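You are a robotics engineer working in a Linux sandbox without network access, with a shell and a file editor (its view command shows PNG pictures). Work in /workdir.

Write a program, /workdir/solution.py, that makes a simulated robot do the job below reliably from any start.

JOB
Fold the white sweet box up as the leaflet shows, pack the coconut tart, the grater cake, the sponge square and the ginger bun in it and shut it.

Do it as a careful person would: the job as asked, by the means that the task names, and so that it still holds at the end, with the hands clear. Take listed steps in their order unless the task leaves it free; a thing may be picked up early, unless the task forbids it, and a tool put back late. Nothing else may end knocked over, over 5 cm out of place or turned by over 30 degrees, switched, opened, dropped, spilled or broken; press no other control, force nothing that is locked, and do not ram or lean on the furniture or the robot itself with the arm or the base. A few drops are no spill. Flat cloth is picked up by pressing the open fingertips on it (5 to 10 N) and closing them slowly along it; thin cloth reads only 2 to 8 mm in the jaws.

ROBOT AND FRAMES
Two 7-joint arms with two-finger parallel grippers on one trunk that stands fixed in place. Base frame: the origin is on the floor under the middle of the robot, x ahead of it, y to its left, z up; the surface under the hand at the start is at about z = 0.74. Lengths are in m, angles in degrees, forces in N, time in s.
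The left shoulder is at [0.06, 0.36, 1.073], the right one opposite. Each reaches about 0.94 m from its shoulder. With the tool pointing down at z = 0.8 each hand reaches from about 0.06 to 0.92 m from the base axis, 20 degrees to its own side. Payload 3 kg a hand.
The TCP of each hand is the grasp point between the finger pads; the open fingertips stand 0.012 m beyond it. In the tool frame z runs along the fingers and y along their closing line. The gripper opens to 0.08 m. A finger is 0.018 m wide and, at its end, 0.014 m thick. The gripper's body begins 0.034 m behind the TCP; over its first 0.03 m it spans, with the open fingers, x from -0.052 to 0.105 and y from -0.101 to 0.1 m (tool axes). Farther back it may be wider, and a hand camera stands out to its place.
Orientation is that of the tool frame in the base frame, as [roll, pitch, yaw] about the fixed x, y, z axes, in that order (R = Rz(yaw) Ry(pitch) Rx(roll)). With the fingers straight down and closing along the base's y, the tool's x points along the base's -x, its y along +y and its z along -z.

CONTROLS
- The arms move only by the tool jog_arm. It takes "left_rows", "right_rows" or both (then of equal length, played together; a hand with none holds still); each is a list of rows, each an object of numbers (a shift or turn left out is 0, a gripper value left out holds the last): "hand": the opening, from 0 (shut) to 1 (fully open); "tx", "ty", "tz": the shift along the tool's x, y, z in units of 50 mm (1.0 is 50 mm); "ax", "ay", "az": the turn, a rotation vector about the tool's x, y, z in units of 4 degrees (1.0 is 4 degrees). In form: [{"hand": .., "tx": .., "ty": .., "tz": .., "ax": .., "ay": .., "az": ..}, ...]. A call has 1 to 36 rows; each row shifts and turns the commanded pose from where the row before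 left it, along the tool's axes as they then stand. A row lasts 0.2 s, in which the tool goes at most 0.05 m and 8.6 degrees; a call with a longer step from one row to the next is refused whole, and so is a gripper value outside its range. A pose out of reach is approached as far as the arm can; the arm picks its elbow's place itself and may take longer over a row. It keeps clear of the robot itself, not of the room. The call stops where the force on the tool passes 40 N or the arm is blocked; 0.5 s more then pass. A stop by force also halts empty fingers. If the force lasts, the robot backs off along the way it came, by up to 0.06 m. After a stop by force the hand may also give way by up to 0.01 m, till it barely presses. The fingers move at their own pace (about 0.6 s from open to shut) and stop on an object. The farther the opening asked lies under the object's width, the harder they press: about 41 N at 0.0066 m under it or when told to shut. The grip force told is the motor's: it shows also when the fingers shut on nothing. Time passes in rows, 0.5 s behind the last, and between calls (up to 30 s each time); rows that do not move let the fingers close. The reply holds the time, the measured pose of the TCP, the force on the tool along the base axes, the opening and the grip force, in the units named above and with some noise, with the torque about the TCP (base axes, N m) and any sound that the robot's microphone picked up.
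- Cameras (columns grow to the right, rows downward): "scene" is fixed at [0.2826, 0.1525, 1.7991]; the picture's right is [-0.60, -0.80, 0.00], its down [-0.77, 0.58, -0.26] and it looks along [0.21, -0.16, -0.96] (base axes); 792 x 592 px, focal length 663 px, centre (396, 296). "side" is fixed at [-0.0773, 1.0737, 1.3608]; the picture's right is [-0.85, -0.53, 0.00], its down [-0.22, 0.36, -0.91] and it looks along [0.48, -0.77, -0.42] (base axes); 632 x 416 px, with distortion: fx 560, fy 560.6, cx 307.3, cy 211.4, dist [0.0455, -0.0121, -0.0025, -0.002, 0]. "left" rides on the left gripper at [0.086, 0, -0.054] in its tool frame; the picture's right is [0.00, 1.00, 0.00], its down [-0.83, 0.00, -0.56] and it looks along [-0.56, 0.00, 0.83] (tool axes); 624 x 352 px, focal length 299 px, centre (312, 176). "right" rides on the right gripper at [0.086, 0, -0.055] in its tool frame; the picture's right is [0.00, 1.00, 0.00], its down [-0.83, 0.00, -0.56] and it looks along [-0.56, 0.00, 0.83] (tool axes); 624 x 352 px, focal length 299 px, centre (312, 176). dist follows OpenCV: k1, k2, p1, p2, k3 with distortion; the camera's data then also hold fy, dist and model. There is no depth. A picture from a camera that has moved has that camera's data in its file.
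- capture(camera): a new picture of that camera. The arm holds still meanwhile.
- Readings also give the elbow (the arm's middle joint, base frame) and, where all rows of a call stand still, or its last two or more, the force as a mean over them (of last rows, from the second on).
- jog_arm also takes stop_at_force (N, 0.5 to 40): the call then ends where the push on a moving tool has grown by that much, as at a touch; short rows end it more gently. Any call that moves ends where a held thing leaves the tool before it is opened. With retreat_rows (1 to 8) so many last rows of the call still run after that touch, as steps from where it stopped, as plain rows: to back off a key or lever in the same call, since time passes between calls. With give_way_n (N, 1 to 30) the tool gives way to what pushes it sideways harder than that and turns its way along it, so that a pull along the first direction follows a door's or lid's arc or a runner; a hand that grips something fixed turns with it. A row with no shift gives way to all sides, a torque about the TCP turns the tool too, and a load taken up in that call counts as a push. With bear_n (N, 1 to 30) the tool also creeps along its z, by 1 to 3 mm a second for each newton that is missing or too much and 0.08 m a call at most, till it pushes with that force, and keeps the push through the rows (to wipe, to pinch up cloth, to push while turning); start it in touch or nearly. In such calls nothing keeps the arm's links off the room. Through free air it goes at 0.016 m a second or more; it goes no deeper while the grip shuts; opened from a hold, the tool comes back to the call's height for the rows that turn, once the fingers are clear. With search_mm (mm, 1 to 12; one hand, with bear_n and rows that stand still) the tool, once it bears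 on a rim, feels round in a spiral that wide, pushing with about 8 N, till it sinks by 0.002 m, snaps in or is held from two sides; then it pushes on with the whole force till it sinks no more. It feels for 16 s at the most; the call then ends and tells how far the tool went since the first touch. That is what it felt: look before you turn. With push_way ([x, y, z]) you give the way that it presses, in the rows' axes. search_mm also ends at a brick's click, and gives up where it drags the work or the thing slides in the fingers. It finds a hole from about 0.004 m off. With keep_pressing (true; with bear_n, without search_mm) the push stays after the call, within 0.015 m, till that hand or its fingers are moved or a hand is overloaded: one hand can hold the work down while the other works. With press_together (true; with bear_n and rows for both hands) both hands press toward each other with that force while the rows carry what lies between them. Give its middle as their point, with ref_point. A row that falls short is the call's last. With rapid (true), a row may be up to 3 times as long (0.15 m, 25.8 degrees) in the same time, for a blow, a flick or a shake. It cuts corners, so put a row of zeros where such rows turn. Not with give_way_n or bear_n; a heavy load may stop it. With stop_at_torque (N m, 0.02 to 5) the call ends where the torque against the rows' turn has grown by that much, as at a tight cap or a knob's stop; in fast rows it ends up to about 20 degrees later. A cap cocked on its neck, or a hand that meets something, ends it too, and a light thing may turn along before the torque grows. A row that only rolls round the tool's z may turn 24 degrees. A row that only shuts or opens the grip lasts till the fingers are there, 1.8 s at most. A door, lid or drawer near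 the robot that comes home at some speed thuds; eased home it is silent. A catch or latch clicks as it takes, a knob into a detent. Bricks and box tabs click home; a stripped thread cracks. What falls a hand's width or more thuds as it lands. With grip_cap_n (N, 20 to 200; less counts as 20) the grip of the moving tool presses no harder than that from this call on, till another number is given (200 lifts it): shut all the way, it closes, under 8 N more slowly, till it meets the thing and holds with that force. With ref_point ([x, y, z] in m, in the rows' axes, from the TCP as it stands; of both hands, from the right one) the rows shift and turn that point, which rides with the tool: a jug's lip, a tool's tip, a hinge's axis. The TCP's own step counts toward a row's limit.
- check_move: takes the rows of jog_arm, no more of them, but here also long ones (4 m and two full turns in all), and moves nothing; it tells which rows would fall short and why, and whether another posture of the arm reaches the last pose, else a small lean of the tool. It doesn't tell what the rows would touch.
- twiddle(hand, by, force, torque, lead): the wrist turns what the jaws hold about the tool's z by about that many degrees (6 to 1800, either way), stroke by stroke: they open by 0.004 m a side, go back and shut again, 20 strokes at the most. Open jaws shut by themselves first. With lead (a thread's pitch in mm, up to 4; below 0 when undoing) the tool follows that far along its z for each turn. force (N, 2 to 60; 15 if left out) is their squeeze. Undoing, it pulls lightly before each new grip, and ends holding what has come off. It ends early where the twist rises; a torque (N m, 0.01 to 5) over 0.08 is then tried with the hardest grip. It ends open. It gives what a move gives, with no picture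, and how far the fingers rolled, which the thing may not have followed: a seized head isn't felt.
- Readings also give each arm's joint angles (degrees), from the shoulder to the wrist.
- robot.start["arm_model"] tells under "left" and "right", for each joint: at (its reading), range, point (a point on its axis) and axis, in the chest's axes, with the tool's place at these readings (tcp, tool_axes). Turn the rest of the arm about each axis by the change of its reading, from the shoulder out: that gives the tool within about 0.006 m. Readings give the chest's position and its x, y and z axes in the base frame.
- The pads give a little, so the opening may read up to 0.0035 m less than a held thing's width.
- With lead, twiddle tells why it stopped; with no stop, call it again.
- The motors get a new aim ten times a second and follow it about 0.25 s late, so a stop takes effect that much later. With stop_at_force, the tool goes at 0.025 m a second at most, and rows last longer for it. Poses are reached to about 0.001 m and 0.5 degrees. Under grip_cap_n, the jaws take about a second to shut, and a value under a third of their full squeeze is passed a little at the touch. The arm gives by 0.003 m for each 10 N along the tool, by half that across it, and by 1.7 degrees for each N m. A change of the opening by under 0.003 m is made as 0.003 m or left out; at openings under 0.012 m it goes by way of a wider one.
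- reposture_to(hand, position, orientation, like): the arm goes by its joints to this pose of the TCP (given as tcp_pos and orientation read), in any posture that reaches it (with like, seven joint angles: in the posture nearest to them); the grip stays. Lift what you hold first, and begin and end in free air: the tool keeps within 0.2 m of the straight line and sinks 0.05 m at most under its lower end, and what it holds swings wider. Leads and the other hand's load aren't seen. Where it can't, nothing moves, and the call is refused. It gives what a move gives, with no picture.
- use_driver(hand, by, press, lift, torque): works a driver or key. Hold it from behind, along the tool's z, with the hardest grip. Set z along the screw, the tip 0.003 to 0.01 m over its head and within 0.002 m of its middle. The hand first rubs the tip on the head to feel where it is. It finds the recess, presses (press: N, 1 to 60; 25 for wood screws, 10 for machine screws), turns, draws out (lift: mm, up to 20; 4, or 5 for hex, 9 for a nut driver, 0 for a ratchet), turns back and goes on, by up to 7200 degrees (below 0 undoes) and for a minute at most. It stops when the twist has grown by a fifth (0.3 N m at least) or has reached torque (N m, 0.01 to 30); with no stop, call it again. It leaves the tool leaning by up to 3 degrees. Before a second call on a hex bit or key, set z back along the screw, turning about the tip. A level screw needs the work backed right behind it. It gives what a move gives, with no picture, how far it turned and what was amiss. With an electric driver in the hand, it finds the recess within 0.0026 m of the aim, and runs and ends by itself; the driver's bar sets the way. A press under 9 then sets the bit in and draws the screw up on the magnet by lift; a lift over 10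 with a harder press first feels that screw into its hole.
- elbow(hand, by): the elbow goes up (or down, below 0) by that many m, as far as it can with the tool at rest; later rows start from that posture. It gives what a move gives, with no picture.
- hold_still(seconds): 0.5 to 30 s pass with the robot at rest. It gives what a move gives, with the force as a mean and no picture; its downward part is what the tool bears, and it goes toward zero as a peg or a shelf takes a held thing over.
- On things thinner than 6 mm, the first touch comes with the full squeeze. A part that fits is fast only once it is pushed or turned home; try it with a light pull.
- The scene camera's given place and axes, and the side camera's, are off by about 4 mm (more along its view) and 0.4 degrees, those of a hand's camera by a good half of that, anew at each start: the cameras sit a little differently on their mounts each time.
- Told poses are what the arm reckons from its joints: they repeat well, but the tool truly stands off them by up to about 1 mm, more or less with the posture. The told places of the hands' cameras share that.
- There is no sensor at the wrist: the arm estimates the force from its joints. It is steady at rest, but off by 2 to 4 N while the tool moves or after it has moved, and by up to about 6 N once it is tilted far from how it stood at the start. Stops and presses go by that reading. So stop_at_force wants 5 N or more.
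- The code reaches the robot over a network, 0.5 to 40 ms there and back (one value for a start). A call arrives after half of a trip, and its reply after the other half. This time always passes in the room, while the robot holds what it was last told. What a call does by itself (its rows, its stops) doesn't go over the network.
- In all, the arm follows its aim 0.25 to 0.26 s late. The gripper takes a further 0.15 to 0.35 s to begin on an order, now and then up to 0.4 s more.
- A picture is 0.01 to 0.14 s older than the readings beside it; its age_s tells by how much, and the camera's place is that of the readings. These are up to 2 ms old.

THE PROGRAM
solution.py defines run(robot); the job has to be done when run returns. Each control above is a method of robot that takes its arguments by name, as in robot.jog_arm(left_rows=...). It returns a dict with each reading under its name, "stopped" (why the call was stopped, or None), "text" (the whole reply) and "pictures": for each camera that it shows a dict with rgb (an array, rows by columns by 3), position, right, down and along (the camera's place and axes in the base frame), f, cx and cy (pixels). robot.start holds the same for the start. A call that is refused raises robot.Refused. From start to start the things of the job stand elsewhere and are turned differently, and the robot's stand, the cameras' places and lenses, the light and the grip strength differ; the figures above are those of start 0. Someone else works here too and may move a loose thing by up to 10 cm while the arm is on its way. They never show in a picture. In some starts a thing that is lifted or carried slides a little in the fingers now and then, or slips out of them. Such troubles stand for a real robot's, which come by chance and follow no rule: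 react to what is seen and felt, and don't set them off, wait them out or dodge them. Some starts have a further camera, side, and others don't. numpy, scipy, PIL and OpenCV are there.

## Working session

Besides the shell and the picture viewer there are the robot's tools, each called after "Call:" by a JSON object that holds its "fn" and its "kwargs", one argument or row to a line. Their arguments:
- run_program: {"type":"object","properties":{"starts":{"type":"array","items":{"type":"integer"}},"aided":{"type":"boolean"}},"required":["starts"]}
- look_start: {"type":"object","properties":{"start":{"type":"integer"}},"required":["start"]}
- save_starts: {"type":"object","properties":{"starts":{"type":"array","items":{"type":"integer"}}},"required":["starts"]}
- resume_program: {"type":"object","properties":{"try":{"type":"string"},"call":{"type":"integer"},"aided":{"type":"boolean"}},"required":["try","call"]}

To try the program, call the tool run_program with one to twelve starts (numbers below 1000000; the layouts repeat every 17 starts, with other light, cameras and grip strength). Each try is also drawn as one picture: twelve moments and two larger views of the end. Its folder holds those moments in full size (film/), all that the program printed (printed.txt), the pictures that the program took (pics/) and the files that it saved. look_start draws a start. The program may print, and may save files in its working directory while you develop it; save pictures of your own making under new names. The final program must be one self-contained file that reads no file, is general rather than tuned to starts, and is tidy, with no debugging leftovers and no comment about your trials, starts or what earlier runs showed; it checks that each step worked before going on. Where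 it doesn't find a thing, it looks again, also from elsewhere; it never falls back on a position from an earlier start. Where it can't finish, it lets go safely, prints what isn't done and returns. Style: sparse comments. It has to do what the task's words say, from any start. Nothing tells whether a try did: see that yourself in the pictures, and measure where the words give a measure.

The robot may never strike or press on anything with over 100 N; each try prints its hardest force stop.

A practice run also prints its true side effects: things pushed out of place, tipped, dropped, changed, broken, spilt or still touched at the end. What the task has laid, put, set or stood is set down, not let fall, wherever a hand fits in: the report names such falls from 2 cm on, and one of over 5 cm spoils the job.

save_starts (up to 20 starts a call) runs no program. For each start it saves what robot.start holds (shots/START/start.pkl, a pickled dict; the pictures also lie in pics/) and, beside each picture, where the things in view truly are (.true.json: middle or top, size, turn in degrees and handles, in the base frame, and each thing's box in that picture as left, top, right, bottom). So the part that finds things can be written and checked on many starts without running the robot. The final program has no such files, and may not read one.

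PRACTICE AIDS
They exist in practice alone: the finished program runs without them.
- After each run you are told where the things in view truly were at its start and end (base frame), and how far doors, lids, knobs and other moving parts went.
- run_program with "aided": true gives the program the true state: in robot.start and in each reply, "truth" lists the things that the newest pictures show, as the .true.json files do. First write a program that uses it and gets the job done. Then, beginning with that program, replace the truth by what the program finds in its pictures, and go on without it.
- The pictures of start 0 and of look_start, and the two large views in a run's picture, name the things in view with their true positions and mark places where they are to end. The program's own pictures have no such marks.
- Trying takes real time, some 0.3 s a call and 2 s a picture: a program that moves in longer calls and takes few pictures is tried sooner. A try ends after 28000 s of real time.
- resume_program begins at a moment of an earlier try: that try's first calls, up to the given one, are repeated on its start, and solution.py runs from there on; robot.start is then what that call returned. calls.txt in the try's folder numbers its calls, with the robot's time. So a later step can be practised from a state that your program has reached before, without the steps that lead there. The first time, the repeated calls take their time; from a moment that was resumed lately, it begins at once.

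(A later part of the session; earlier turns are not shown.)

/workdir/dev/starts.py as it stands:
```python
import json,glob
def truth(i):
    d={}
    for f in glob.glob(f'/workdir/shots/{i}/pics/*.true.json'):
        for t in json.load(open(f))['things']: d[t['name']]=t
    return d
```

```bash
cd /workdir; cat src/b_box.py; cat src/c_sight.py; cat src/off.py
```

```text
# ---------------------------------------------------------------- the blank

def both(half):
    """An outline that is the same on either side of the v axis."""
    return half + [(-u, v) for u, v in half[::-1]]


WING = [(77, 142), (85, 144), (92, 149), (100, 157), (110, 172), (118, 187), (118, 277), (77, 291)]
# name: (parent, a point of its crease, the way it runs from there, outline on the flat blank)
PANELS = {'base': (None, None, None, both([(81.5, -86.5), (81.5, 86.5)])),
          'front': ('base', (0, -86.5), -90, both([(82, -135.5), (82, -86.5)])),
          'top': ('front', (0, -135.5), -90, both([(78, -141.5), (78, -135.5)])),
          'inner': ('top', (0, -141.5), -90, both([(75, -188), (78, -141.5)])),
          'back': ('base', (0, 86.5), 90, both([(81, 86.5), (81, 135.5)])),
          'lid': ('back', (0, 135.5), 90, both([(77, 135.5), (77, 298)])),
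          'flap': ('lid', (0, 298), 90, both([(72, 298), (60, 338)]))}
SIDES = {1: 'far', -1: 'near'}
ENDS = {1: 'back', -1: 'front'}
PANELS.update({
    f'{side} {part}': (parent, (s * point[0], point[1]), way, [(s * u, v) for u, v in outline])
    for s, side in SIDES.items() for part, parent, point, way, outline in (
        ('side', 'base', (81.5, 0), 90 - 90 * s, [(81.5, -83), (130, -83), (130, 84), (81.5, 84)]),
        ('back ear', side + ' side', (0, 84), 90, [(84, 84), (128, 84), (128, 120), (118, 140), (84, 140)]),
        ('front ear', side + ' side', (0, -83), -90, [(84, -142), (118, -142), (128, -122), (128, -83), (84, -83)]),
        ('wing', 'lid', (77, 0), 90 - 90 * s, WING))})
CREASES = list(PANELS)[1:]
LID = ('back', 'lid', 'flap', 'far wing', 'near wing')
SLABS = {name: np.array([(u, v, z) for z in (0, 3) for u, v in panel[3]], float) for name, panel in PANELS.items()}


def folded(name, angles):
    """The transform that takes a panel from its place on the flat blank to its place at these crease angles."""
    parent, point, way, _ = PANELS[name]
    if parent is None:
        return np.eye(4)
    return folded(parent, angles) @ hinge(V(*point, 1.5), spin((sind(way), -cosd(way), 0), angles.get(name, 0)))


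def hinge(point, R):
    T = np.zeros(R.shape[:-2] + (4, 4))
    T[..., :3, :3], T[..., :3, 3], T[..., 3, 3] = R, point - R @ point, 1
    return T


def riding(name, angles, pose):
    """Where a pose that is given on the flat blank ends up when it rides on a panel."""
    T = folded(name, angles)
    return T[:3, 3] + T[:3, :3] @ pose[0], T[:3, :3] @ pose[1]


def spot_on(name, angles, u, v, z):
    return riding(name, angles, (V(u, v, z), np.eye(3)))[0]


def corners(angles):
    """The corners of each panel in the work frame."""
    return {name: SLABS[name] @ T[:3, :3].T + T[:3, 3] for name in PANELS for T in [folded(name, angles)]}


def rim_points():
    """Points along the edges of both faces of each panel, with what tells the edge's outward side."""
    rows = []
    for k, (name, panel) in enumerate(PANELS.items()):
        outline = np.array(panel[3], float)
        for a, b in zip(outline, np.roll(outline, -1, 0)):
            n = int(np.linalg.norm(b - a) / 7)
            for t in (np.arange(n) + 0.5) / max(n, 1):
                p = a + (b - a) * t
                rows += [(k, [(*p, z, 1), (*(p + (b - a) / n / 4), z, 1), (*p, 3 - z, 1), (*outline.mean(0), 1.5, 1)])
                         for z in (0, 3)]
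    return np.array([k for k, _ in rows]), np.array([points for _, points in rows])


RIM_PANEL, RIM = rim_points()


# ---------------------------------------------------------------- seeing

# log(red / green) and log(green / blue), less those of the table in the same picture
HUES = {'table': (0, 0), 'card': (-0.59, -0.08), 'wood': (-0.36, 0.24), 'coconut tart': (-0.16, 0.33),
        'grater cake': (0.11, -0.37), 'sponge square': (-0.34, 0.73), 'ginger bun': (-0.21, 0.17)}
CAMERAS = ('scene', 'left', 'right')
LENS = V(86, 0, -54)
SLOPE = 26.8


def grid(*axes):
    return np.stack(np.meshgrid(*axes, indexing='ij'), -1).reshape(-1, len(axes)).astype(float)


def prism(outline, low, high):
    return np.array([(*p, z) for p in outline for z in (low, high)], float)


def disc(r):
    return [(r * cosd(a), r * sind(a)) for a in range(0, 360, 15)]


def oblong(a, b):
    return grid((-a / 2, a / 2), (-b / 2, b / 2))


# name: (the part of it that has its colour, openings to try on it, its place in the box)
SWEETS = {'coconut tart': (prism(disc(20.5), 19, 19), (48, 45, 42), (34, 36)),
          'grater cake': (prism(oblong(43, 43), 17, 20), (44.5, 40.5, 37.5), (-34, 36)),
          'sponge square': (prism(oblong(45.5, 45.5), 0, 19), (45.5, 42.5, 39.5), (34, -32)),
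          'ginger bun': (np.vstack([prism(disc(25.5), 0, 12), prism(disc(21), 20, 20)]), (48, 45, 42), (-34, -32))}


class View:
    """A picture whose pixels are sorted by hue; fix is the camera's shift and turn off its told place."""

    def __init__(self, camera, picture, fix):
        self.camera, self.fix = camera, fix
        self.eye = 1000 * V(*picture['position'])
        self.axes = np.array([picture[k] for k in ('right', 'down', 'along')], float).T
        self.f, self.centre = picture['f'], V(picture['cx'], picture['cy']) - 0.5
        rgb = cv2.GaussianBlur(np.float32(picture['rgb']), (0, 0), 0.8) + 3
        hue = np.log(rgb[..., :2] / rgb[..., 1:])
        red = (hue[..., 0] > 0.48) & (np.abs(hue[..., 1] - 0.12) < 0.15)
        cast = np.median(hue[red], 0) if red.mean() > 0.02 else V(0.63, 0.12)
        self.kind = np.argmin([((hue - np.float32(cast + h)) ** 2).sum(-1) for h in HUES.values()], 0)
        self.tint = np.float32(rgb[..., 0] - rgb[..., 1] * np.exp(cast[0] + HUES['card'][0]))
        self.clear = rgb[..., 0] > 30

    def project(self, P, fix=None):
        """Pixels and depths of points."""
        fix = self.fix if fix is None else fix
        d = (P - self.eye) @ self.axes - fix[..., :3]
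        d = d - np.cross(np.radians(fix[..., 3:]), d)
        depth = np.maximum(d[..., 2], 10)
        return np.clip(self.centre + self.f * d[..., :2] / depth[..., None], -9e3, 9e3), depth

    def cover(self, solids):
        """The pixels that some convex solids cover."""
        mask = np.zeros(self.kind.shape, np.uint8)
        for P in solids:
            cv2.fillConvexPoly(mask, cv2.convexHull(np.int32(16 * self.project(P)[0])), 1, shift=4)
        return mask > 0

    def hide(self, centres, radii):
        mask = np.zeros(self.kind.shape, np.uint8)
        for p, depth, r in zip(*self.project(centres), radii):
            if depth > r + 20:
                slant = np.hypot(1, np.linalg.norm(p - self.centre) / self.f)
                cv2.circle(mask, tuple(map(int, p)), int(self.f * slant * r / np.sqrt(depth ** 2 - r ** 2)), 1, -1)
        self.clear &= mask == 0

    def votes(self, *kinds):
        """1 where one of these kinds shows, -1 where another does, 0 where nothing can be seen."""
        return np.float32(np.where(np.isin(self.kind, [list(HUES).index(k) for k in kinds]), 1, -1) * self.clear)

    @staticmethod
    def read(image, pixels, smooth=False):
        flat = np.float32(pixels).reshape(-1, pixels.shape[-2], 2)
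        values = cv2.remap(np.float32(image), flat, None, cv2.INTER_LINEAR if smooth else cv2.INTER_NEAREST)
        return values.reshape(pixels.shape[:-1])

    def outline(self, points, solids):
        """Which rim points lie on the silhouette, with their pixels, outward normals and pixels to the mm."""
        pixels, depth = self.project(points)
        p, ahead, mate, middle = pixels.transpose(1, 0, 2)
        scale = self.f / depth[:, 0]
        run = np.linalg.norm(ahead - p, axis=1)
        normal = (ahead - p)[:, ::-1] * (1, -1) / (run[:, None] + 1e-9)
        normal *= np.sign(((p - middle) * normal).sum(1))[:, None]
        probe = p[:, None] + normal[:, None] * V(-3, 2, 3.5, 5)[:, None]
        keep = ((((p - mate) * normal).sum(1) >= 0) & (run > 0.5 * scale) & (depth[:, 0] > 40)
                & self.read(self.clear, probe).all(1) & ~self.read(self.cover(solids), probe[:, 1:]).any(1))
        return np.flatnonzero(keep), p[keep], normal[keep], scale[keep]

    def edges(self, p, normal, reach):
        """How far along each normal the card gives way to a coloured ground; nan where it doesn't."""
        steps = np.arange(-26, 26.1, 0.5)
        line = p[:, None] + normal[:, None] * steps[:, None]
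        tint = self.read(self.tint, line, True)
        rise, inner, at_ = tint[:, 6:] - tint[:, :-6], tint[:, :-6], steps[3:-3]
        clear = self.read(self.clear, line)
        good = (np.abs(at_) <= reach[:, None] + 1) & (inner < rise) & (clear[:, 6:] * clear[:, :-6] > 0)
        k = np.argmax(rise * good * (1 - 0.3 * np.abs(at_) / reach[:, None]), 1).clip(4, len(at_) - 5)
        near = k[:, None] + np.arange(-4, 5)
        top = np.take_along_axis(rise, near, 1)
        weight = np.maximum(top - 0.7 * top.max(1, keepdims=True), 0) + 1e-9
        found = (top[:, 4] > 12) & good[np.arange(len(k)), k]
        return np.where(found, (at_[near] * weight).sum(1) / weight.sum(1), np.nan)


class Eyes(Arms):
    """Keeps track of the box, of its crease angles and of what stands round it."""

    def __init__(self, robot):
        super().__init__(robot)
        self.angles = dict.fromkeys(CREASES, 0.0)
        self.doubt = dict.fromkeys(CREASES, 0.3)
        self.fix = {camera: np.zeros(6) for camera in CAMERAS}
        self.edge, self.sweets = 0.0, {}

    def view(self, camera):
        view = View(camera, self.call('capture', camera=camera)['pictures'][camera], self.fix[camera])
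        for hand in HANDS:
            if hand != camera:
                view.hide(balls(hand, self.joints(hand))[:-8], BALL_R[:-8] + 8)
            p, R = self.measured(hand)
            finger = np.vstack([grid((-11, 11), (-2, 16), [14]), grid((-15, 15), (-2, 32), [-30])])
            view.clear &= ~view.cover([p + ((finger + (0, self.width(hand) / 2, 0)) * (1, s, 1)) @ R.T for s in (1, -1)])
        return view

    def views(self, *hands):
        views = [self.view(camera) for camera in ('scene', *hands)]
        if 'leaflet' in self.things:
            centre, axes, half = self.things['leaflet']
            for view in views:
                view.clear &= ~view.cover([centre + (grid(*[(-1, 1)] * 3) * (half + (0, 12, 6))) @ axes.T])
        return views

    def solids(self, angles):
        return [self.origin + P @ self.axes.T for P in corners(angles).values()]

    def search(self, views, kinds, inside, outside, *ranges):
        """Where, within ranges of x, y and yaw, a pattern of points fits the pictures best, and how well."""
        points = np.vstack([inside, outside])
        weight = np.r_[np.full(len(inside), 0.5 / len(inside)), np.full(len(outside), -0.5 / len(outside))]
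        votes = [view.votes(*kinds) for view in views]
        axes = [np.arange(low, high + 1, step) for (low, high), step in zip(ranges, (15, 15, 7))]
        for steps in ((4, 4, 2), (1, 1, 0.5), None):
            places = grid(axes[0], axes[1], [self.table])[:, None]
            scores = np.array([sum(view.read(vote, view.project(places + points @ Rz(yaw).T)[0]) @ weight
                                   for view, vote in zip(views, votes)) for yaw in axes[2]])
            i, j = np.unravel_index(np.argmax(scores), scores.shape)
            best = V(*places[j, 0, :2], axes[2][i])
            axes = steps and [b + step * np.arange(-3, 4) for b, step in zip(best, steps)]
        return best, scores[i, j]

    def search_box(self, views, *ranges):
        parts = corners(self.angles).values()
        inside = np.vstack([P.mean(0) + (P[:len(P) // 2] - P.mean(0)) * k for P in parts for k in (0.35, 0.75)])
        plan = np.zeros((400, 400), np.uint8)
        for P in parts:
            cv2.fillConvexPoly(plan, cv2.convexHull(np.int32(P[:, :2] / 2 + 200)), 1)
        ring = cv2.findContours(cv2.dilate(plan, np.ones((13, 13))), cv2.RETR_EXTERNAL, cv2.CHAIN_APPROX_NONE)[0][0]
        ring = 2.0 * (ring[::10, 0] - 200)
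        self.spot = self.search(views, ['card'], inside, np.c_[ring, np.zeros(len(ring))], *ranges)[0]

    def scan(self, views, name):
        """Set a crease to the angle at which the box covers most card and least table."""
        votes = [view.votes('card') for view in views]
        usual = self.angles[name]
        self.angles[name] = max([usual, *range(0, 113, 7)], key=lambda a: -3 * abs(a - usual) + sum(
            vote[view.cover(solids)].sum() for solids in [self.solids({**self.angles, name: a})]
            for view, vote in zip(views, votes)))

    def rim(self, states):
        """The rim points in the base frame for each row of x, y, yaw and crease angles."""
        angles = dict(zip(CREASES, states[:, 3:].T))
        T = hinge(np.zeros(3), Rz(states[:, 2]))
        T[:, :2, 3], T[:, 2, 3] = states[:, :2], self.table
        return np.stack([T @ folded(name, angles) for name in PANELS], 1)[..., :3, :]

    def fit(self, views, loose=(), calibrate=False):
        """Fit the box's silhouette to the edges in the pictures; gives the share of it that was found."""
        n = 3 + len(CREASES)
        state = np.r_[self.spot, list(self.angles.values()), np.ravel(list(self.fix.values()))]
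        prior = np.r_[state[:n], np.zeros(18) if calibrate else state[n:]]
        mount = np.outer((4, 2.5, 2.5), (1, 1, 1.5, 0.1, 0.1, 0.1)).ravel()
        sigma = np.r_[20, 20, 10, [15 if c in loose else self.doubt[c] for c in CREASES], mount / (1 if calibrate else 6)]
        for reach in (10, 7, 5, 3, 2, 2):
            states = state + np.vstack([0 * state, 0.01 * np.eye(len(state))])
            T = self.rim(states[:, :n])
            points = np.einsum('nij,nkj->nki', T[0, RIM_PANEL], RIM)
            solids = [P @ M[:, :3].T + M[:, 3] for P, M in zip(SLABS.values(), T[0])]
            A, b, hits = [np.diag(1 / sigma)], [(prior - state) / sigma], []
            for view in views:
                index, p, normal, scale = view.outline(points, solids)
                if not len(index):
                    continue
                miss = view.edges(p, normal, np.clip(reach * scale, 2, 22)) / scale
                noise = np.hypot(0.7, 0.5 / scale)
                hits += list(np.abs(miss) < 2.5 * noise)
                k = n + 6 * CAMERAS.index(view.camera)
                moves = view.project(np.einsum('snij,nj->sni', T[:, RIM_PANEL[index]], RIM[index, 0]),
                                     states[:, None, k:k + 6])[0]
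                J = ((moves[1:] - moves[0]) * normal).sum(-1).T / 0.01 / scale[:, None]
                weight = np.nan_to_num(1 / (2 * noise) / np.hypot(1, miss / np.maximum(0.4 * reach, noise)))
                A.append(J * weight[:, None])
                b.append(np.nan_to_num(miss) * weight)
            A = np.vstack(A)
            spread = np.linalg.inv(A.T @ A)
            state = state + spread @ A.T @ np.concatenate(b)
        self.spot, self.angles = state[:3], dict(zip(CREASES, np.maximum(state[3:n], 0)))
        self.spread = dict(zip(('x', 'y', 'yaw', *CREASES), np.sqrt(np.diag(spread))))
        if calibrate:
            for camera, fix in zip(CAMERAS, state[n:].reshape(3, 6)):
                self.fix[camera][:] = fix
        return np.mean(hits) if len(hits) > 25 else 0.0

    def look(self, *hands, loose=(), views=None):
        """Measure the box, and anew the loose creases; gives how far it is from where it was thought to be."""
        views = views or self.views(*hands)
        spot, angles = self.spot.copy(), dict(self.angles)
        for attempt in range(3):
            if attempt:
                self.spot, self.angles = spot.copy(), dict(angles)
            if attempt == 2:
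                self.search_box(views, *[(x - d, x + d) for x, d in zip(spot, (135, 135, 49))])
            for name in loose if attempt else ():
                self.scan(views, name)
            share = self.fit(views, loose)
            if not attempt and share > 0.6:
                for name in loose:
                    self.scan(views, name)
                share = self.fit(views, loose) if loose else share
            if share > 0.6:
                self.note_box()
                return np.linalg.norm((self.spot - spot) * (1, 1, 2))
        self.spot, self.angles = spot, angles
        raise Trouble('the box does not look as it should')

    def expect(self, name, angle, doubt=3.0):
        self.angles[name], self.doubt[name] = angle, doubt
        self.note_box()

    def note_box(self):
        parts = corners(self.angles)
        for name, names in (('lid', LID), ('tray', set(PANELS) - set(LID))):
            P = np.vstack([parts[k] for k in names])
            low, high = P.min(0), P.max(0) + (0, 0, 15)
            self.things[name] = self.origin + self.axes @ (low + high) / 2, self.axes, (high - low) / 2

    def find_leaflet(self, views):
        up = V(sind(SLOPE), 0, cosd(SLOPE))
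        inside = grid([0], np.linspace(-195, 195, 14), [0])[:, None] + np.outer((12, 35, 90, 150), up)
        ends = grid([0], (-226, 226), [0])[:, None] + np.outer(np.linspace(0, 150, 10), up)
        outside = np.vstack([grid([-12], np.linspace(-200, 200, 30), [0]), ends.reshape(-1, 3)])
        (x, y, yaw), score = self.search(views, ['card'], inside.reshape(-1, 3), outside,
                                         (self.edge + 250, 1050), (-250, 600), (-35, 35))
        if score > 0.4:
            axes = Rz(yaw) @ Ry(SLOPE)
            self.things['leaflet'] = V(x, y, self.table) + axes @ (20, 0, 150), axes, V(20, 210, 150)
        return score > 0.4

    def find_board(self, views):
        inside = np.vstack([grid((-38, 38), np.linspace(-150, 150, 14), [12]), grid((-20, 0, 20), (-154, 154), [12])])
        outside = np.vstack([grid((-60, 60), np.linspace(-150, 150, 14), [3]), grid((-30, 0, 30), (-175, 175), [3])])
        (x, y, yaw), score = self.search(views, ['wood'], inside, outside, (self.edge + 40, 900), (-500, 250), (0, 180))
        if score > 0.4:
            self.things['board'] = V(x, y, self.table + 6), Rz(yaw), V(47.5, 162.5, 6)
        return score > 0.4

    def find_edge(self, views):
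        x = np.arange(150, 650, 4)
        P = grid(x, np.arange(-100, 500, 20), [self.table]).reshape(len(x), -1, 3)
        votes = sum(view.read(view.votes('table') + view.votes('table', 'card'), view.project(P)[0]) for view in views)
        self.edge = x[np.argmin(np.cumsum(votes.sum(1)))] + 2.0

    def in_box(self, point):
        u, v, _ = np.abs(self.axes.T @ (V(*point[:2], self.table) - self.origin))
        return u < 66 and v < 66

    def ground(self, x, y):
        """The height of what a sweet stands on there."""
        on_board = 'board' in self.things and block_gap(V(x, y, self.table + 6), [self.things['board']]) < 0
        return self.table + (3 if self.in_box((x, y)) else 12 if on_board else 0)

    def find_sweet(self, views, name, around=None):
        """Look for a sweet all over the table, or round a point; notes where it stands and how it is turned."""
        ranges = [(c - 30, c + 30) for c in around[:2]] if around is not None else [(self.edge, 950), (-600, 600)]
        inside = prism(disc(13)[::3] + disc(6)[::6], 26, 26)[::2]
        spot, score = self.search(views, [name], inside, prism(disc(40)[::2], 26, 26)[::2], *ranges, (0, 0))
        votes = [view.votes(name) for view in views]

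        def covered(spot):
            solid = V(*spot[:2], self.ground(*spot[:2])) + SWEETS[name][0] @ Rz(spot[2]).T
            return sum(vote[view.cover([solid])].sum() for view, vote in zip(views, votes))

        if score < 0.55:
            return False
        for step in (4, 2, 1, 0.5):
            spot = max((V(*spot[:2], spot[2] + a) for a in np.arange(-4, 5) * 2.5 * step), key=covered)
            for _ in range(4):
                spot = max((spot + step * V(*d, 0) for d in ((0, 0), (1, 0), (-1, 0), (0, 1), (0, -1))), key=covered)
        self.sweets[name] = V(*spot[:2], self.ground(*spot[:2])), spot[2]
        self.things[name] = self.sweets[name][0] + (0, 0, 10), np.eye(3), V(24, 24, 10)
        return True
import sys,pickle,time,json,os; sys.path.insert(0,'/workdir/dev')
os.environ['OPENBLAS_NUM_THREADS']='1'
from starts import truth
for f in ('a_core','b_box','c_sight','d_steps'):
    if os.path.exists(f'/workdir/src/{f}.py'): exec(compile(open(f'/workdir/src/{f}.py').read(),f'/workdir/src/{f}.py','exec'))
np.set_printoptions(suppress=True, precision=1, linewidth=200)
BOX=[(533,143,5),(382,224,-16),(517,191,50),(500,208,-7),(650,253,14),(615,233,-31),(603,341,6),(593,156,24),(594,172,26),(636,156,10),(635,219,5),(574,115,11),(570,195,19),(597,219,11),(564,172,41),(601,178,-2),(609,234,-19)]
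def bot(i,cls=None):
    class R:
        start=pickle.load(open(f'/workdir/shots/{i}/start.pkl','rb'))
        Refused=KeyError
        def capture(camera): return R.start
    return (cls or Eyes)(R)
def draw(b,view,rgb,k=2,reach=3):
    im=rgb[...,::-1].copy(); im[~view.clear]//=2; im=cv2.resize(im,None,fx=k,fy=k,interpolation=cv2.INTER_CUBIC)
    T=b.rim(np.r_[b.spot,list(b.angles.values())][None]); pts=np.einsum('nij,nkj->nki',T[0,RIM_PANEL],RIM)
    for P in b.solids(b.angles):
        n=len(P)//2; cv2.polylines(im,[np.int32((view.project(P[n:])[0]+.5)*k*8)],True,(255,200,0),1,cv2.LINE_AA,3)
    i,p,nr,sc=view.outline(pts,b.solids(b.angles))
    if len(i):
      m=view.edges(p,nr,np.clip(reach*sc,2,22))
      for q,n,d,s in zip(p,nr,m,sc):
        col=(255,0,255) if np.isnan(d) else (0,255,0) if abs(d/s)<2.5*np.hypot(.7,.5/s) else (0,255,255)
        cv2.circle(im,tuple(map(int,(q+.5+n*np.nan_to_num(d))*k)),2,col,-1)
    return im
```

```bash
cd /workdir; cat dev/steps.py; cat dev/dbg.py; grep -n "def astride" -A14 dev/box.py; cat mk.sh lg.sh; cat /tmp/v2.py
```

```text
# ---------------------------------------------------------------- folding

def foot(u, v, z, R, width=0):
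    """The pose with the lowest corner of the fingertips at height z and their middle over (u, v)."""
    drop = 9 * abs(R[2, 0]) + (width / 2 + 14) * abs(R[2, 1])
    return at((u, v, z + drop), (0, 0, 12), R)


def holds(places, yaws, leans, width=0, z=3):
    """Ways to press the card down with the fingertips."""
    return {(u, v, yaw, lean, roll): [moved(foot(u, v, z, tool(yaw, lean, roll), width), dz=dz) for dz in (75, 0)]
            for u, v in places for yaw in yaws for lean, roll in leans}


class Crease:
    """A crease on the table at (u, v), whose panel lies toward yaw when flat; roll turns the hand round."""

    def __init__(self, u, v, yaw, length, roll=0):
        self.point, self.axes, self.length, self.roll = V(u, v, 1.5), Rz(yaw), length, roll

    def pose(self, out, up, lean, across=0.0, depth=12.0):
        """The jaws close across the crease; (out, up) is where the point (across, depth) of the tool goes."""
        lean = Ry(lean)
        p = V(out, 0, up) - lean @ V(across, 0, -depth)
        return self.point + self.axes @ p, self.axes @ lean @ tool(-90, 0, self.roll)

    def pad(self, a, squeeze, below=0.0):
        """The outer pad of the open jaws on the panel's edge, reaching `below` under it."""
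        return self.pose(self.length * cosd(a) + 1.5 * sind(a) - squeeze, self.length * sind(a) - 1.5 - below, 3, 30)

    def bite(self, a, lean, depth):
        """The panel's edge between the jaws."""
        slant = abs(90 - lean - a)
        r = self.length - (depth + 3 * sind(slant)) / cosd(slant) / 2
        return self.pose(r * cosd(a), r * sind(a), lean, 0, 12 - depth / 2)

    def pinch(self, a, depth):
        return moved(self.bite(a, 90 - a, depth), dz=2)

    def tip(self, a, push):
        """The shut fingertips on the panel's edge."""
        return self.pose(self.length * cosd(a), self.length * sind(a) + 1.5 * abs(cosd(a)) - push, 0)


def span(a, b, step):
    return np.linspace(a, b, int(np.ceil(abs(b - a) / step)) + 1)[1:]


class Folder(Arms):
    def press(self, plan, depth=8, width=0, busy=False):
        hand = self.start(plan, busy)
        self.go(hand, moved(plan.poses[-1], dz=5), width=width)
        self.go(hand, moved(plan.poses[-1], dz=-depth), step=3)
        self.st('hold', hand)

    def unpress(self, hand, height=75):
        self.shift(hand, dz=16, step=5)
        self.shift(hand, dz=height - 8)

    def stroke(self, hand, crease, top):
        """Press the pad against the flat panel's edge and take it up; True if the edge stayed on the pad."""
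        self.go(hand, moved(crease.pad(0, -5), dz=4), width=60)
        self.go(hand, crease.pad(0, -5, 1), crease.pad(0, 7, 1), step=3)
        self.go(hand, *[crease.pad(a, np.interp(a, (25, 45), (7, 5)), 1) for a in span(0, top, 4)], step=5)
        self.wait(1.5)
        self.st(f'stroke{top}', hand)
        held = self.last[hand + '_grip_force'] > 1.5
        self.go(hand, crease.pad(top, 1, 1), crease.pad(top * 0.7, -1, 1), crease.pad(top * 0.4, -7, 1), step=6)
        self.st('rel')
        return held

    @staticmethod
    def first_bite(crease, a):
        lean = min(22, a)
        return lean, min(11, (crease.length * sind(a) - 1.5 - 14 * sind(lean)) / cosd(lean))

    def flip(self, hand, crease, a):
        """Shut the jaws on a slightly raised panel and lift, so that it turns up between them."""
        lean, depth = self.first_bite(crease, a)
        self.go(hand, moved(crease.bite(a, lean, depth), dz=5), width=34)
        self.go(hand, crease.bite(a, lean, depth), step=3)
        self.grip(hand, 0)
        self.st('shut', hand)
        self.go(hand, *[moved(crease.bite(b, lean, depth), dz=1) for b in span(a, 90 - lean, 10)], step=6)
        self.st('flip', hand)
        return 90 - lean, depth

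    def swing(self, hand, crease, depth, a, b):
        self.go(hand, *[crease.pinch(c, depth) for c in span(a, b, 5)], step=8, turn=5)
        self.st(f'swing{b}', hand)

    def overfold(self, hand, crease, a, top=148):
        self.go(hand, crease.tip(a, -3), width=0)
        self.go(hand, crease.tip(a, 3), step=3)
        self.st('on', hand)
        self.go(hand, *[crease.tip(b, 3) for b in span(a, 100, 5)], step=4)
        self.st('100', hand)
        self.go(hand, *[crease.tip(b, 3) for b in span(100, top, 6)], step=5)
        self.wait(4)
        self.st('top', hand)
        self.go(hand, *[crease.tip(b, 2) for b in span(top, 90, 7)], crease.tip(90, -12), step=6)
        self.go(hand, crease.tip(90, -60))
        self.st('rel', hand)


def side(s, v, roll):
    return Crease(81.5 * s, v, 90 - 90 * s, 48.5, roll)


def ear_way(s, e, yaw, top=140):
    """The shut fingers' way round the crease of the ear at side s and end e."""
    R = tool(yaw)
    way = []
    for a in (-25, *span(-25, top, 15)):
        along, out = V(-s * sind(a), e * cosd(a), 0), V(s * cosd(a), e * sind(a), 0)
        reach = 9 * abs(out @ R[:, 0]) + 15 * abs(out @ R[:, 1])
        way.append((V(83 * s, 83.5 * e, 24) + 36 * along + (1.5 + reach) * out, R))
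    return way


def side_way(s, v, yaw, top=155):
    """The shut fingers' way that pushes side s over."""
    R = tool(yaw)
    reach = 9 * abs(R[0, 0]) + 14 * abs(R[0, 1])
    way = [(V(s * (81.5 + 39 * cosd(a) + 1.5 * sind(a) + reach), v, 13.5 + 39 * sind(a) - 1.5 * cosd(a)), R)
           for a in span(80, top, 10)]
    return [moved(way[0], 28 * s, 0, -5)] + way

np.set_printoptions(suppress=True, precision=1, linewidth=200)
LOG=open('log.txt','w')
def log(*a): print(*a,file=LOG,flush=True)
SHORT={'right side':'RS','left side':'LS','right back ear':'RB','left back ear':'LB','right front ear':'RF','left front ear':'LF','front wall':'FW','wall top':'WT','inner wall':'IW','back wall':'BW','lid':'LID','lid flap':'FL','right lid wing':'RW','left lid wing':'LW'}
class Debug:
    truth={}; seen=set(); n=0; verbose=False
    def note(s,rep):
        if rep.get('truth'):
            s.seen=set()
            for t in rep['truth']: s.truth[t['name']]=t; s.seen.add(t['name'])
    def call(s,name,**kw):
        try: rep=super().call(name,**kw)
        except Trouble as t: log(s.n,'REFUSED',t); raise
        s.n+=1; s.note(rep)
        extra=[l for l in rep['text'].split('\n') if l.strip() and not l.startswith(('t:','left_','right_','chest','stopped','left joints','right joints','picture','stops so far'))]
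        if name=='capture': extra=[]
        if extra or rep['stopped']: log(s.n,name,'TEXT',extra,'STOP',rep['stopped'])
        if name=='reposture_to':
            d=np.abs(s.joints(kw['hand'])-kw['like']).max()
            if d>3 or s.verbose: log(s.n,'repost',kw['hand'],rep['t'],s.joints(kw['hand']),V(*kw['like']))
        return rep
    def ang(s,k): return s.truth['white sweet box '+{v:k for k,v in SHORT.items()}[k]]['now']
    def true_frame(s):
        B=s.truth['white sweet box']; x,y=np.array(B['centre'][:2])*1000; yaw=B['yaw']; ys=[]
        for a,b_,off in (('left side','right side',0),('front wall','back wall',-90)):
            a,b_='white sweet box '+a,'white sweet box '+b_
            if a in s.seen and b_ in s.seen:
                d=np.array(s.truth[b_]['pivot'])-s.truth[a]['pivot']; ys.append(np.degrees(np.arctan2(d[1],d[0]))+off)
        return x,y,np.mean([yaw]+[q for q in ys if abs(q-yaw)<1])
    def frame(s,f=None):
        x,y,yaw=f or s.true_frame(); s.origin=V(x,y,740); s.axes=Rz(yaw)
    def st(s,tag,*hs):
        B=s.truth.get('white sweet box')
        bx='' if B is None else f"box{s.axes.T@(np.array(B['centre'])*1000-s.origin)} {B['yaw']:.0f} t{B['tilt']}"
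        log(s.n,tag,*[f"{h[0]}{s.local(s.measured(h))[0]} e{s.lag(h)} F{s.force(h)} w{s.width(h):.1f}/{s.last[h+'_grip_force']:.0f}" for h in hs],' '.join(f"{SHORT[k[16:]]}{'' if k in s.seen else '?'}={t['now']:.0f}" for k,t in s.truth.items() if 'now' in t and abs(t['now'])>1.4),bx)
    def cap(s,c): return s.call('capture',camera=c)['pictures'][c]
    def start(s,plan,busy=False):
        log(s.n,'plan',plan.hand,plan.key,'room %.0f/%.0f'%(plan.room,getattr(plan,'shared',99)),plan.path[0].round())
        return super().start(plan,busy)
class Bot(Debug,Folder): pass
def run(robot):
    b=Bot(robot); b.note(robot.start)
    try: main(b)
    except Trouble as t:
        log('TROUBLE',t); b.st('halt','left','right')
47:def astride(u, v, way, roll):
48-    """On the flat blank: the jaws on the card's faces with their tips at (u, v), reaching in from `way`."""
49-    return at((u, v, 1.5), (0, 0, 12), tool(way, 90, roll))
#!/bin/sh
cd /workdir; cat dev/core.py dev/box.py dev/steps.py dev/dbg.py dev/$1.py > solution.py
#!/bin/sh
cd /workdir; d=$(ls -d runs/* | tail -1); echo $d; cut -c1-${1:-220} $d/log.txt; grep -A12 Traceback $d/printed.txt | tail -12; date +%T
exec(open('/workdir/src/off.py').read())
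ims=[]
for i in (6,16):
    b=bot(i); vs=b.views(*HANDS); b.spot=V(*BOX[i]); print(b.fit(vs,calibrate=True),b.spot,b.fix)
    ims.append([draw(b,v,b.robot.start['pictures'][v.camera]['rgb'],1) for v in vs])
cv2.imwrite('/tmp/m.png',np.vstack([np.hstack([cv2.copyMakeBorder(a,0,592-a.shape[0],0,0,0) for a in r[:2]]) for r in ims]))
```

```bash
cd /workdir/dev; for t in 21 29 30 31 32 33; do echo "#### t$t"; cat t$t.py; done
```

```text
#### t21
def main(b):
    b.frame((500.2,208,-7.3)); b.fixtures=[(V(872,54,873)+Rz(7)@V(-11,0,-9),Rz(7)@Ry(26.8),V(20,210,150))]
    b.clutter=[(b.origin,b.axes,V(130,340,50))]
    def tilt(c,t): return moved(c.pinch(90,11),163*(cosd(t)-1),0,163*sind(t))
    hold,work=b.choose_pair('right',holds([(-45,-45)],(225,),((25,180),),70),{r:[moved(c.pad(0,-6),dz=75),c.pad(0,7),c.pad(42,2)] for r in (0,180) for c in [side(1,25,r)]})
    b.park('left'); b.press(hold,9,70); b.start(work,True); c=side(1,25,work.key)
    for k in range(3):
        b.pad_lift('left',c,b.ang('RS'),42)
        if b.ang('RS')>14: break
    else: return
    b.shift('right',dz=14,step=5); b.shift('right',-60,-25,15); b.shift('left',dz=30); b.frame(); a=b.ang('RS'); c=side(1,20,work.key)
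    a,e=b.flip('left',c,a); b.swing('left',c,e,a,90); b.frame()
    p=foot(-104,-45,3,tool(225,25,180)); b.go('right',moved(p,dz=20),width=0); b.go('right',moved(p,dz=5)); b.go('right',moved(p,dz=-8),step=3)
    b.go('left',*[tilt(c,t) for t in span(0,46,8)],step=10); b.wait(3); b.st('tilt',*HANDS)
    b.go('left',*[tilt(c,t) for t in span(46,24,8)],step=15); b.shift('right',dz=30,step=6); b.shift('right',-30,-60,50)
    b.go('left',tilt(c,12),tilt(c,2),step=15); b.go('left',tilt(c,0),step=3); b.st('down','left'); b.park('right')
    b.swing('left',c,e,90,126); b.wait(4); b.swing('left',c,e,126,75); b.grip('left',30); b.shift('left',dz=60); b.st('rel'); b.frame()
    a=b.ang('LS')
    if a<10: return
    work=b.choose({r:[moved(c.bite(a,20,11),dz=70),c.bite(a,20,11),c.pinch(70,11),c.pinch(126,11)] for r in (0,180) for c in [side(-1,0,r)]})
    h=b.start(work); c=side(-1,0,work.key); a,e=b.flip(h,c,a); b.swing(h,c,e,a,126); b.wait(4); b.swing(h,c,e,126,75); b.grip(h,30); b.shift(h,dz=60); b.st('rel'); b.frame()
    for s,k in ((-1,'LS'),(1,'RS')):
        a=b.ang(k)
        work=b.choose({r:[c.tip(a,-60),c.tip(a,0),c.tip(150,0)] for r in (0,180) for c in [side(s,0,r)]})
        h=b.start(work); b.overfold(h,side(s,0,work.key),a); b.frame()
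    b.cap('side')
#### t29
def setup(b):
    b.frame(); b.fixtures=[(V(872,54,873)+Rz(7)@V(-11,0,-9),Rz(7)@Ry(26.8),V(20,210,150))]
    b.clutter=[(b.origin,b.axes,V(130,340,60))]
def ear(s,e,r,a,up=0): return riding(f'{SIDES[s]} {ENDS[e]} ear',{SIDES[s]+' side':83,f'{SIDES[s]} {ENDS[e]} ear':a},astride(s*(108+up),e*(83.5+42),90-90*s,r))
def ears(b,e):
    top=145 if e>0 else 108
    holder='right' if e>0 else 'left'
    hs=holds([(0,-174)],(-90,),((10,0),(5,180)),70) if e>0 else holds([(0,126)],(90,),((18,180),(25,0)),70)
    if e>0: ws={y:[moved(side_way(1,10,y)[0],dz=60)]+[side_way(s,10,y)[k] for s in (1,-1) for k in (0,-1)] for y in (90,-90)}
    else: ws={r:[ear(1,e,r,0,60),ear(1,e,r,0),ear(1,e,r,70),ear(1,e,r,top)] for r in (90,-90)}
    hold,work=b.choose_pair(holder,hs,ws)
    b.park(work.hand); b.press(hold,7,70); h=work.hand
    if e>0:
      b.start(work,True)
      for s in (1,-1):
        w=side_way(s,10,work.key,157)
        b.go(h,moved(w[0],dz=45),width=0); b.go(h,w[0]); b.go(h,*w[1:],step=10)
        b.wait(4); b.st('held',h); b.go(h,*w[-2:0:-1],moved(w[1],8*s),step=15); b.shift(h,dz=45); b.st('rel')
    for s in (1,-1):
        work=b.choose({r:[ear(s,e,r,0,60),ear(s,e,r,0),ear(s,e,r,70),ear(s,e,r,top)] for r in (90,-90)},(h,),True); b.start(work,True); r=work.key
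        b.go(h,ear(s,e,r,-5,30),width=36); b.go(h,ear(s,e,r,-5)); b.grip(h,0)
        b.go(h,*[ear(s,e,r,a) for a in span(-10,75,8)],turn=8.3)
        b.go(h,*[ear(s,e,r,a) for a in span(75,top,8)],turn=8.3)
        b.wait(3)
        b.go(h,*[ear(s,e,r,a) for a in span(top,top*.6,8)],turn=8.3); b.grip(h,20); b.go(h,ear(s,e,r,top*.6,60)); b.st('rel')
    if e>0: b.unpress(holder); b.frame()
def front(b):
    def carry(r,f,t): return moved(riding('inner',{'front':f,'top':t},astride(0,-177,-90,r+90)),dz=1)
    ws={r:[moved(c.pad(0,-5),dz=75),c.pad(0,7),c.bite(25,22,11),carry(r,0,68),carry(r,78,32),F.pose(0,30,0)] for r in (0,180) for c,F in [(Crease(0,-135.5,-90,52.5,r),Crease(0,-86.5,-90,101.5,r))]}
    work=b.choose(ws,('right',),True); h=b.start(work,True); r=work.key; c=Crease(0,-135.5,-90,52.5,r)
    for k in range(3):
        b.stroke(h,c,60); a=b.ang('WT')+b.ang('IW')
        if a>18: break
    b.shift(h,dz=20)
    b.flip(h,c,a)
    for k in (.25,.5,.75,1):
        b.go(h,*[carry(r,78*q,68-36*q) for q in (k-.17,k-.08,k)],step=8,turn=5); b.st('carry',h)
    b.wait(3); b.go(h,*[carry(r,f,32) for f in span(78,46,8)],step=10); b.grip(h,30); b.shift(h,dz=30); b.st('rel',h)
    c=Crease(0,-86.5,-90,101.5,r)
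    B=lambda v,z: c.pose(-86.5-v,z-1.5,0,-26)
    b.go(h,B(-165,110),width=52); b.go(h,B(-165,62)); b.st('behind',h)
    for p in ((-100,68),(-70,68),(-52,58),(-47,48),(-50,36),(-56,27)):
        b.go(h,B(*p),step=8); b.st(f'roll{p}',h)
    b.cap('side'); b.cap('right')
    b.go(h,c.pose(-2,26.5,0),width=0,step=1.5); b.st('pinch',*HANDS); b.wait(2)
    b.cap('side'); b.grip(h,30); b.st('open'); b.shift(h,dz=70); b.unpress('left'); b.st('rel'); b.cap('side')
def main(b):
    setup(b); ears(b,1); ears(b,-1); front(b)
#### t30
def setup(b):
    b.frame(); b.fixtures=[(V(872,54,873)+Rz(7)@V(-11,0,-9),Rz(7)@Ry(26.8),V(20,210,150))]
    b.clutter=[(b.origin,b.axes,V(130,340,60))]
def front(b):
    hs=holds([(0,126)],(90,),((18,180),(25,0)),70)
    def carry(r,f,t): return moved(riding('inner',{'front':f,'top':t},astride(0,-177,-90,r+90)),dz=1)
    ws={r:[moved(c.pad(0,-5),dz=75),c.pad(0,7),c.bite(25,22,11),carry(r,0,68),carry(r,78,32),F.pose(0,30,0)] for r in (0,180) for c,F in [(Crease(0,-135.5,-90,52.5,r),Crease(0,-86.5,-90,101.5,r))]}
    hold,work=b.choose_pair('left',hs,ws); r=work.key
    b.park('right'); b.press(hold,7,70); h=b.start(work,True); c=Crease(0,-135.5,-90,52.5,r)
    for k in range(3):
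        b.stroke(h,c,60); a=b.ang('WT')+b.ang('IW')
        if a>18: break
    b.shift(h,dz=20)
    b.flip(h,c,a)
    for k in (.25,.5,.75,1):
        b.go(h,*[carry(r,78*q,68-36*q) for q in (k-.17,k-.08,k)],step=8,turn=5); b.st('carry',h)
    b.wait(3); b.go(h,*[carry(r,f,32) for f in span(78,46,8)],step=10); b.grip(h,30); b.shift(h,dz=30); b.st('rel',h)
    c=Crease(0,-86.5,-90,101.5,r)
    B=lambda v,z: c.pose(-86.5-v,z-1.5,0,-26)
    b.go(h,B(-165,110),width=52); b.go(h,B(-165,62)); b.st('behind',h)
    for p in ((-100,68),(-70,68),(-52,58),(-47,48),(-50,36),(-56,27)):
        b.go(h,B(*p),step=8); b.st(f'roll{p}',h)
    b.cap('side'); b.cap('right')
    b.go(h,c.pose(-2,26.5,0),width=0,step=1.5); b.st('pinch',*HANDS); b.wait(2)
    b.cap('side'); b.grip(h,30); b.st('open'); b.shift(h,dz=70); b.unpress('left'); b.st('rel'); b.cap('side')
def main(b):
    setup(b); b.unpress('left'); front(b)
#### t31
def setup(b):
    b.frame(); b.fixtures=[(V(872,54,873)+Rz(7)@V(-11,0,-9),Rz(7)@Ry(26.8),V(20,210,150))]
    b.clutter=[(b.origin,b.axes,V(130,340,60))]
def spot(f,t,d):
    top=min(t-14,90)
    return riding('inner',{'front':f,'top':top,'inner':t-top},(V(0,-135.5-d,0),np.eye(3)))[0]
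def main(b):
    setup(b); h='right'; r=0
    b.aim['left']=b.world(moved(b.pose('left'),dz=-6.6))
    c=Crease(0,-86.5,-90,101.5,r)
    B=lambda v,z: c.pose(-86.5-v,z-1.5,0,-26)
    def P(f,t,d):
        p=spot(f,t,d); return B(p[1]-(14 if f+t<180 else 0),p[2])
    b.go(h,moved(P(38,32,45),dv=-14,dz=30),width=52); b.go(h,moved(P(38,32,45),dv=-14)); b.st('behind',h)
    for p in ((38,32,45),(50,60,45),(62,80,45),(74,95,44),(82,108,30),(86,130,30),(88,155,29)):
        b.go(h,P(*p),step=6); b.st(f'roll{p}',h)
    b.cap('side'); b.cap('right')
    b.go(h,c.pose(-2,21,0),width=0,step=1.5); b.st('pinch',*HANDS); b.wait(2)
    b.cap('side'); b.grip(h,30); b.st('open'); b.shift(h,dz=70); b.unpress('left'); b.st('rel'); b.cap('side')
#### t32
def setup(b):
    b.frame(); b.fixtures=[(V(872,54,873)+Rz(7)@V(-11,0,-9),Rz(7)@Ry(26.8),V(20,210,150))]
    b.clutter=[(b.origin,b.axes,V(130,340,60))]
def main(b):
    setup(b); h='right'; r=0
    b.aim['left']=b.world(moved(b.pose('left'),dz=-6.6))
    c=Crease(0,-86.5,-90,101.5,r)
    C=lambda v,z: c.pose(-86.5-v,z-1.5,0)
    b.go(h,C(-87,31),width=40); b.st('w40',h)
    b.go(h,C(-82,31),width=30); b.st('w30',h)
    b.go(h,C(-80,31),width=22); b.st('w22',h)
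    b.unpress('left'); b.st('free',h)
    b.go(h,C(-81,14),step=4); b.st('deep',h)
    b.go(h,C(-83.5,14),width=0); b.st('pinch',h); b.wait(2); b.st('pinch',h)
    b.cap('side'); b.grip(h,30); b.st('open'); b.shift(h,dz=90); b.st('rel'); b.cap('side'); b.cap('right')
#### t33
def setup(b):
    b.frame(); b.fixtures=[(V(872,54,873)+Rz(7)@V(-11,0,-9),Rz(7)@Ry(26.8),V(20,210,150))]
    b.clutter=[(b.origin,b.axes,V(130,340,60))]
def pry(c,a,w0,press):
    x0=c.length-w0-14
    dx,dz=c.length*cosd(a)+1.5*sind(a)-x0, c.length*sind(a)-1.5*cosd(a)-1.5+0.5
    lean=-np.degrees(np.arctan2(dz,dx))
    return c.pose(x0,1.5-press,lean,-(np.hypot(dx,dz)+14)/2)
def main(b):
    setup(b); h='right'
    R=b.pose(h)[1]
    b.go(h,(V(0,-83.5,70),R),width=0); b.go(h,(V(0,-83.5,59),R),step=2); b.wait(3); b.st('top',h); log(b.last['text'][-300:], list(b.last.keys()))
    b.shift(h,dz=60); b.st('rel'); b.park(h); b.frame()
    h='left'
    work=b.choose({r:[moved(pry(c,0,74,0),dz=70),pry(c,0,74,0),pry(c,55,74,0)] for r in (0,180) for c in [Crease(77,230,0,41,r)]},(h,)); b.start(work)
    c=Crease(77,230,0,41,work.key)
    p=c.pose(41+4,-1,2.2,37)
    b.go(h,moved(p,dz=6),width=74); b.go(h,p,step=3); b.st('low',h)
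    b.go(h,c.pose(41-1.5,-1,2.2,37),step=3); b.st('touch',h); b.frame()
    b.go(h,pry(c,0,74,8),step=3); b.st('press',h)
    b.grip(h,0,grip_cap_n=20); b.st('squeeze',h)
    for a in (8,16,28,40,55):
        b.go(h,pry(c,a,74,8),turn=2); b.st(f'pry{a}',h)
    b.wait(2); b.grip(h,80); b.st('open',h); b.shift(h,dz=10,step=3); b.st('up',h); b.cap('side')
```

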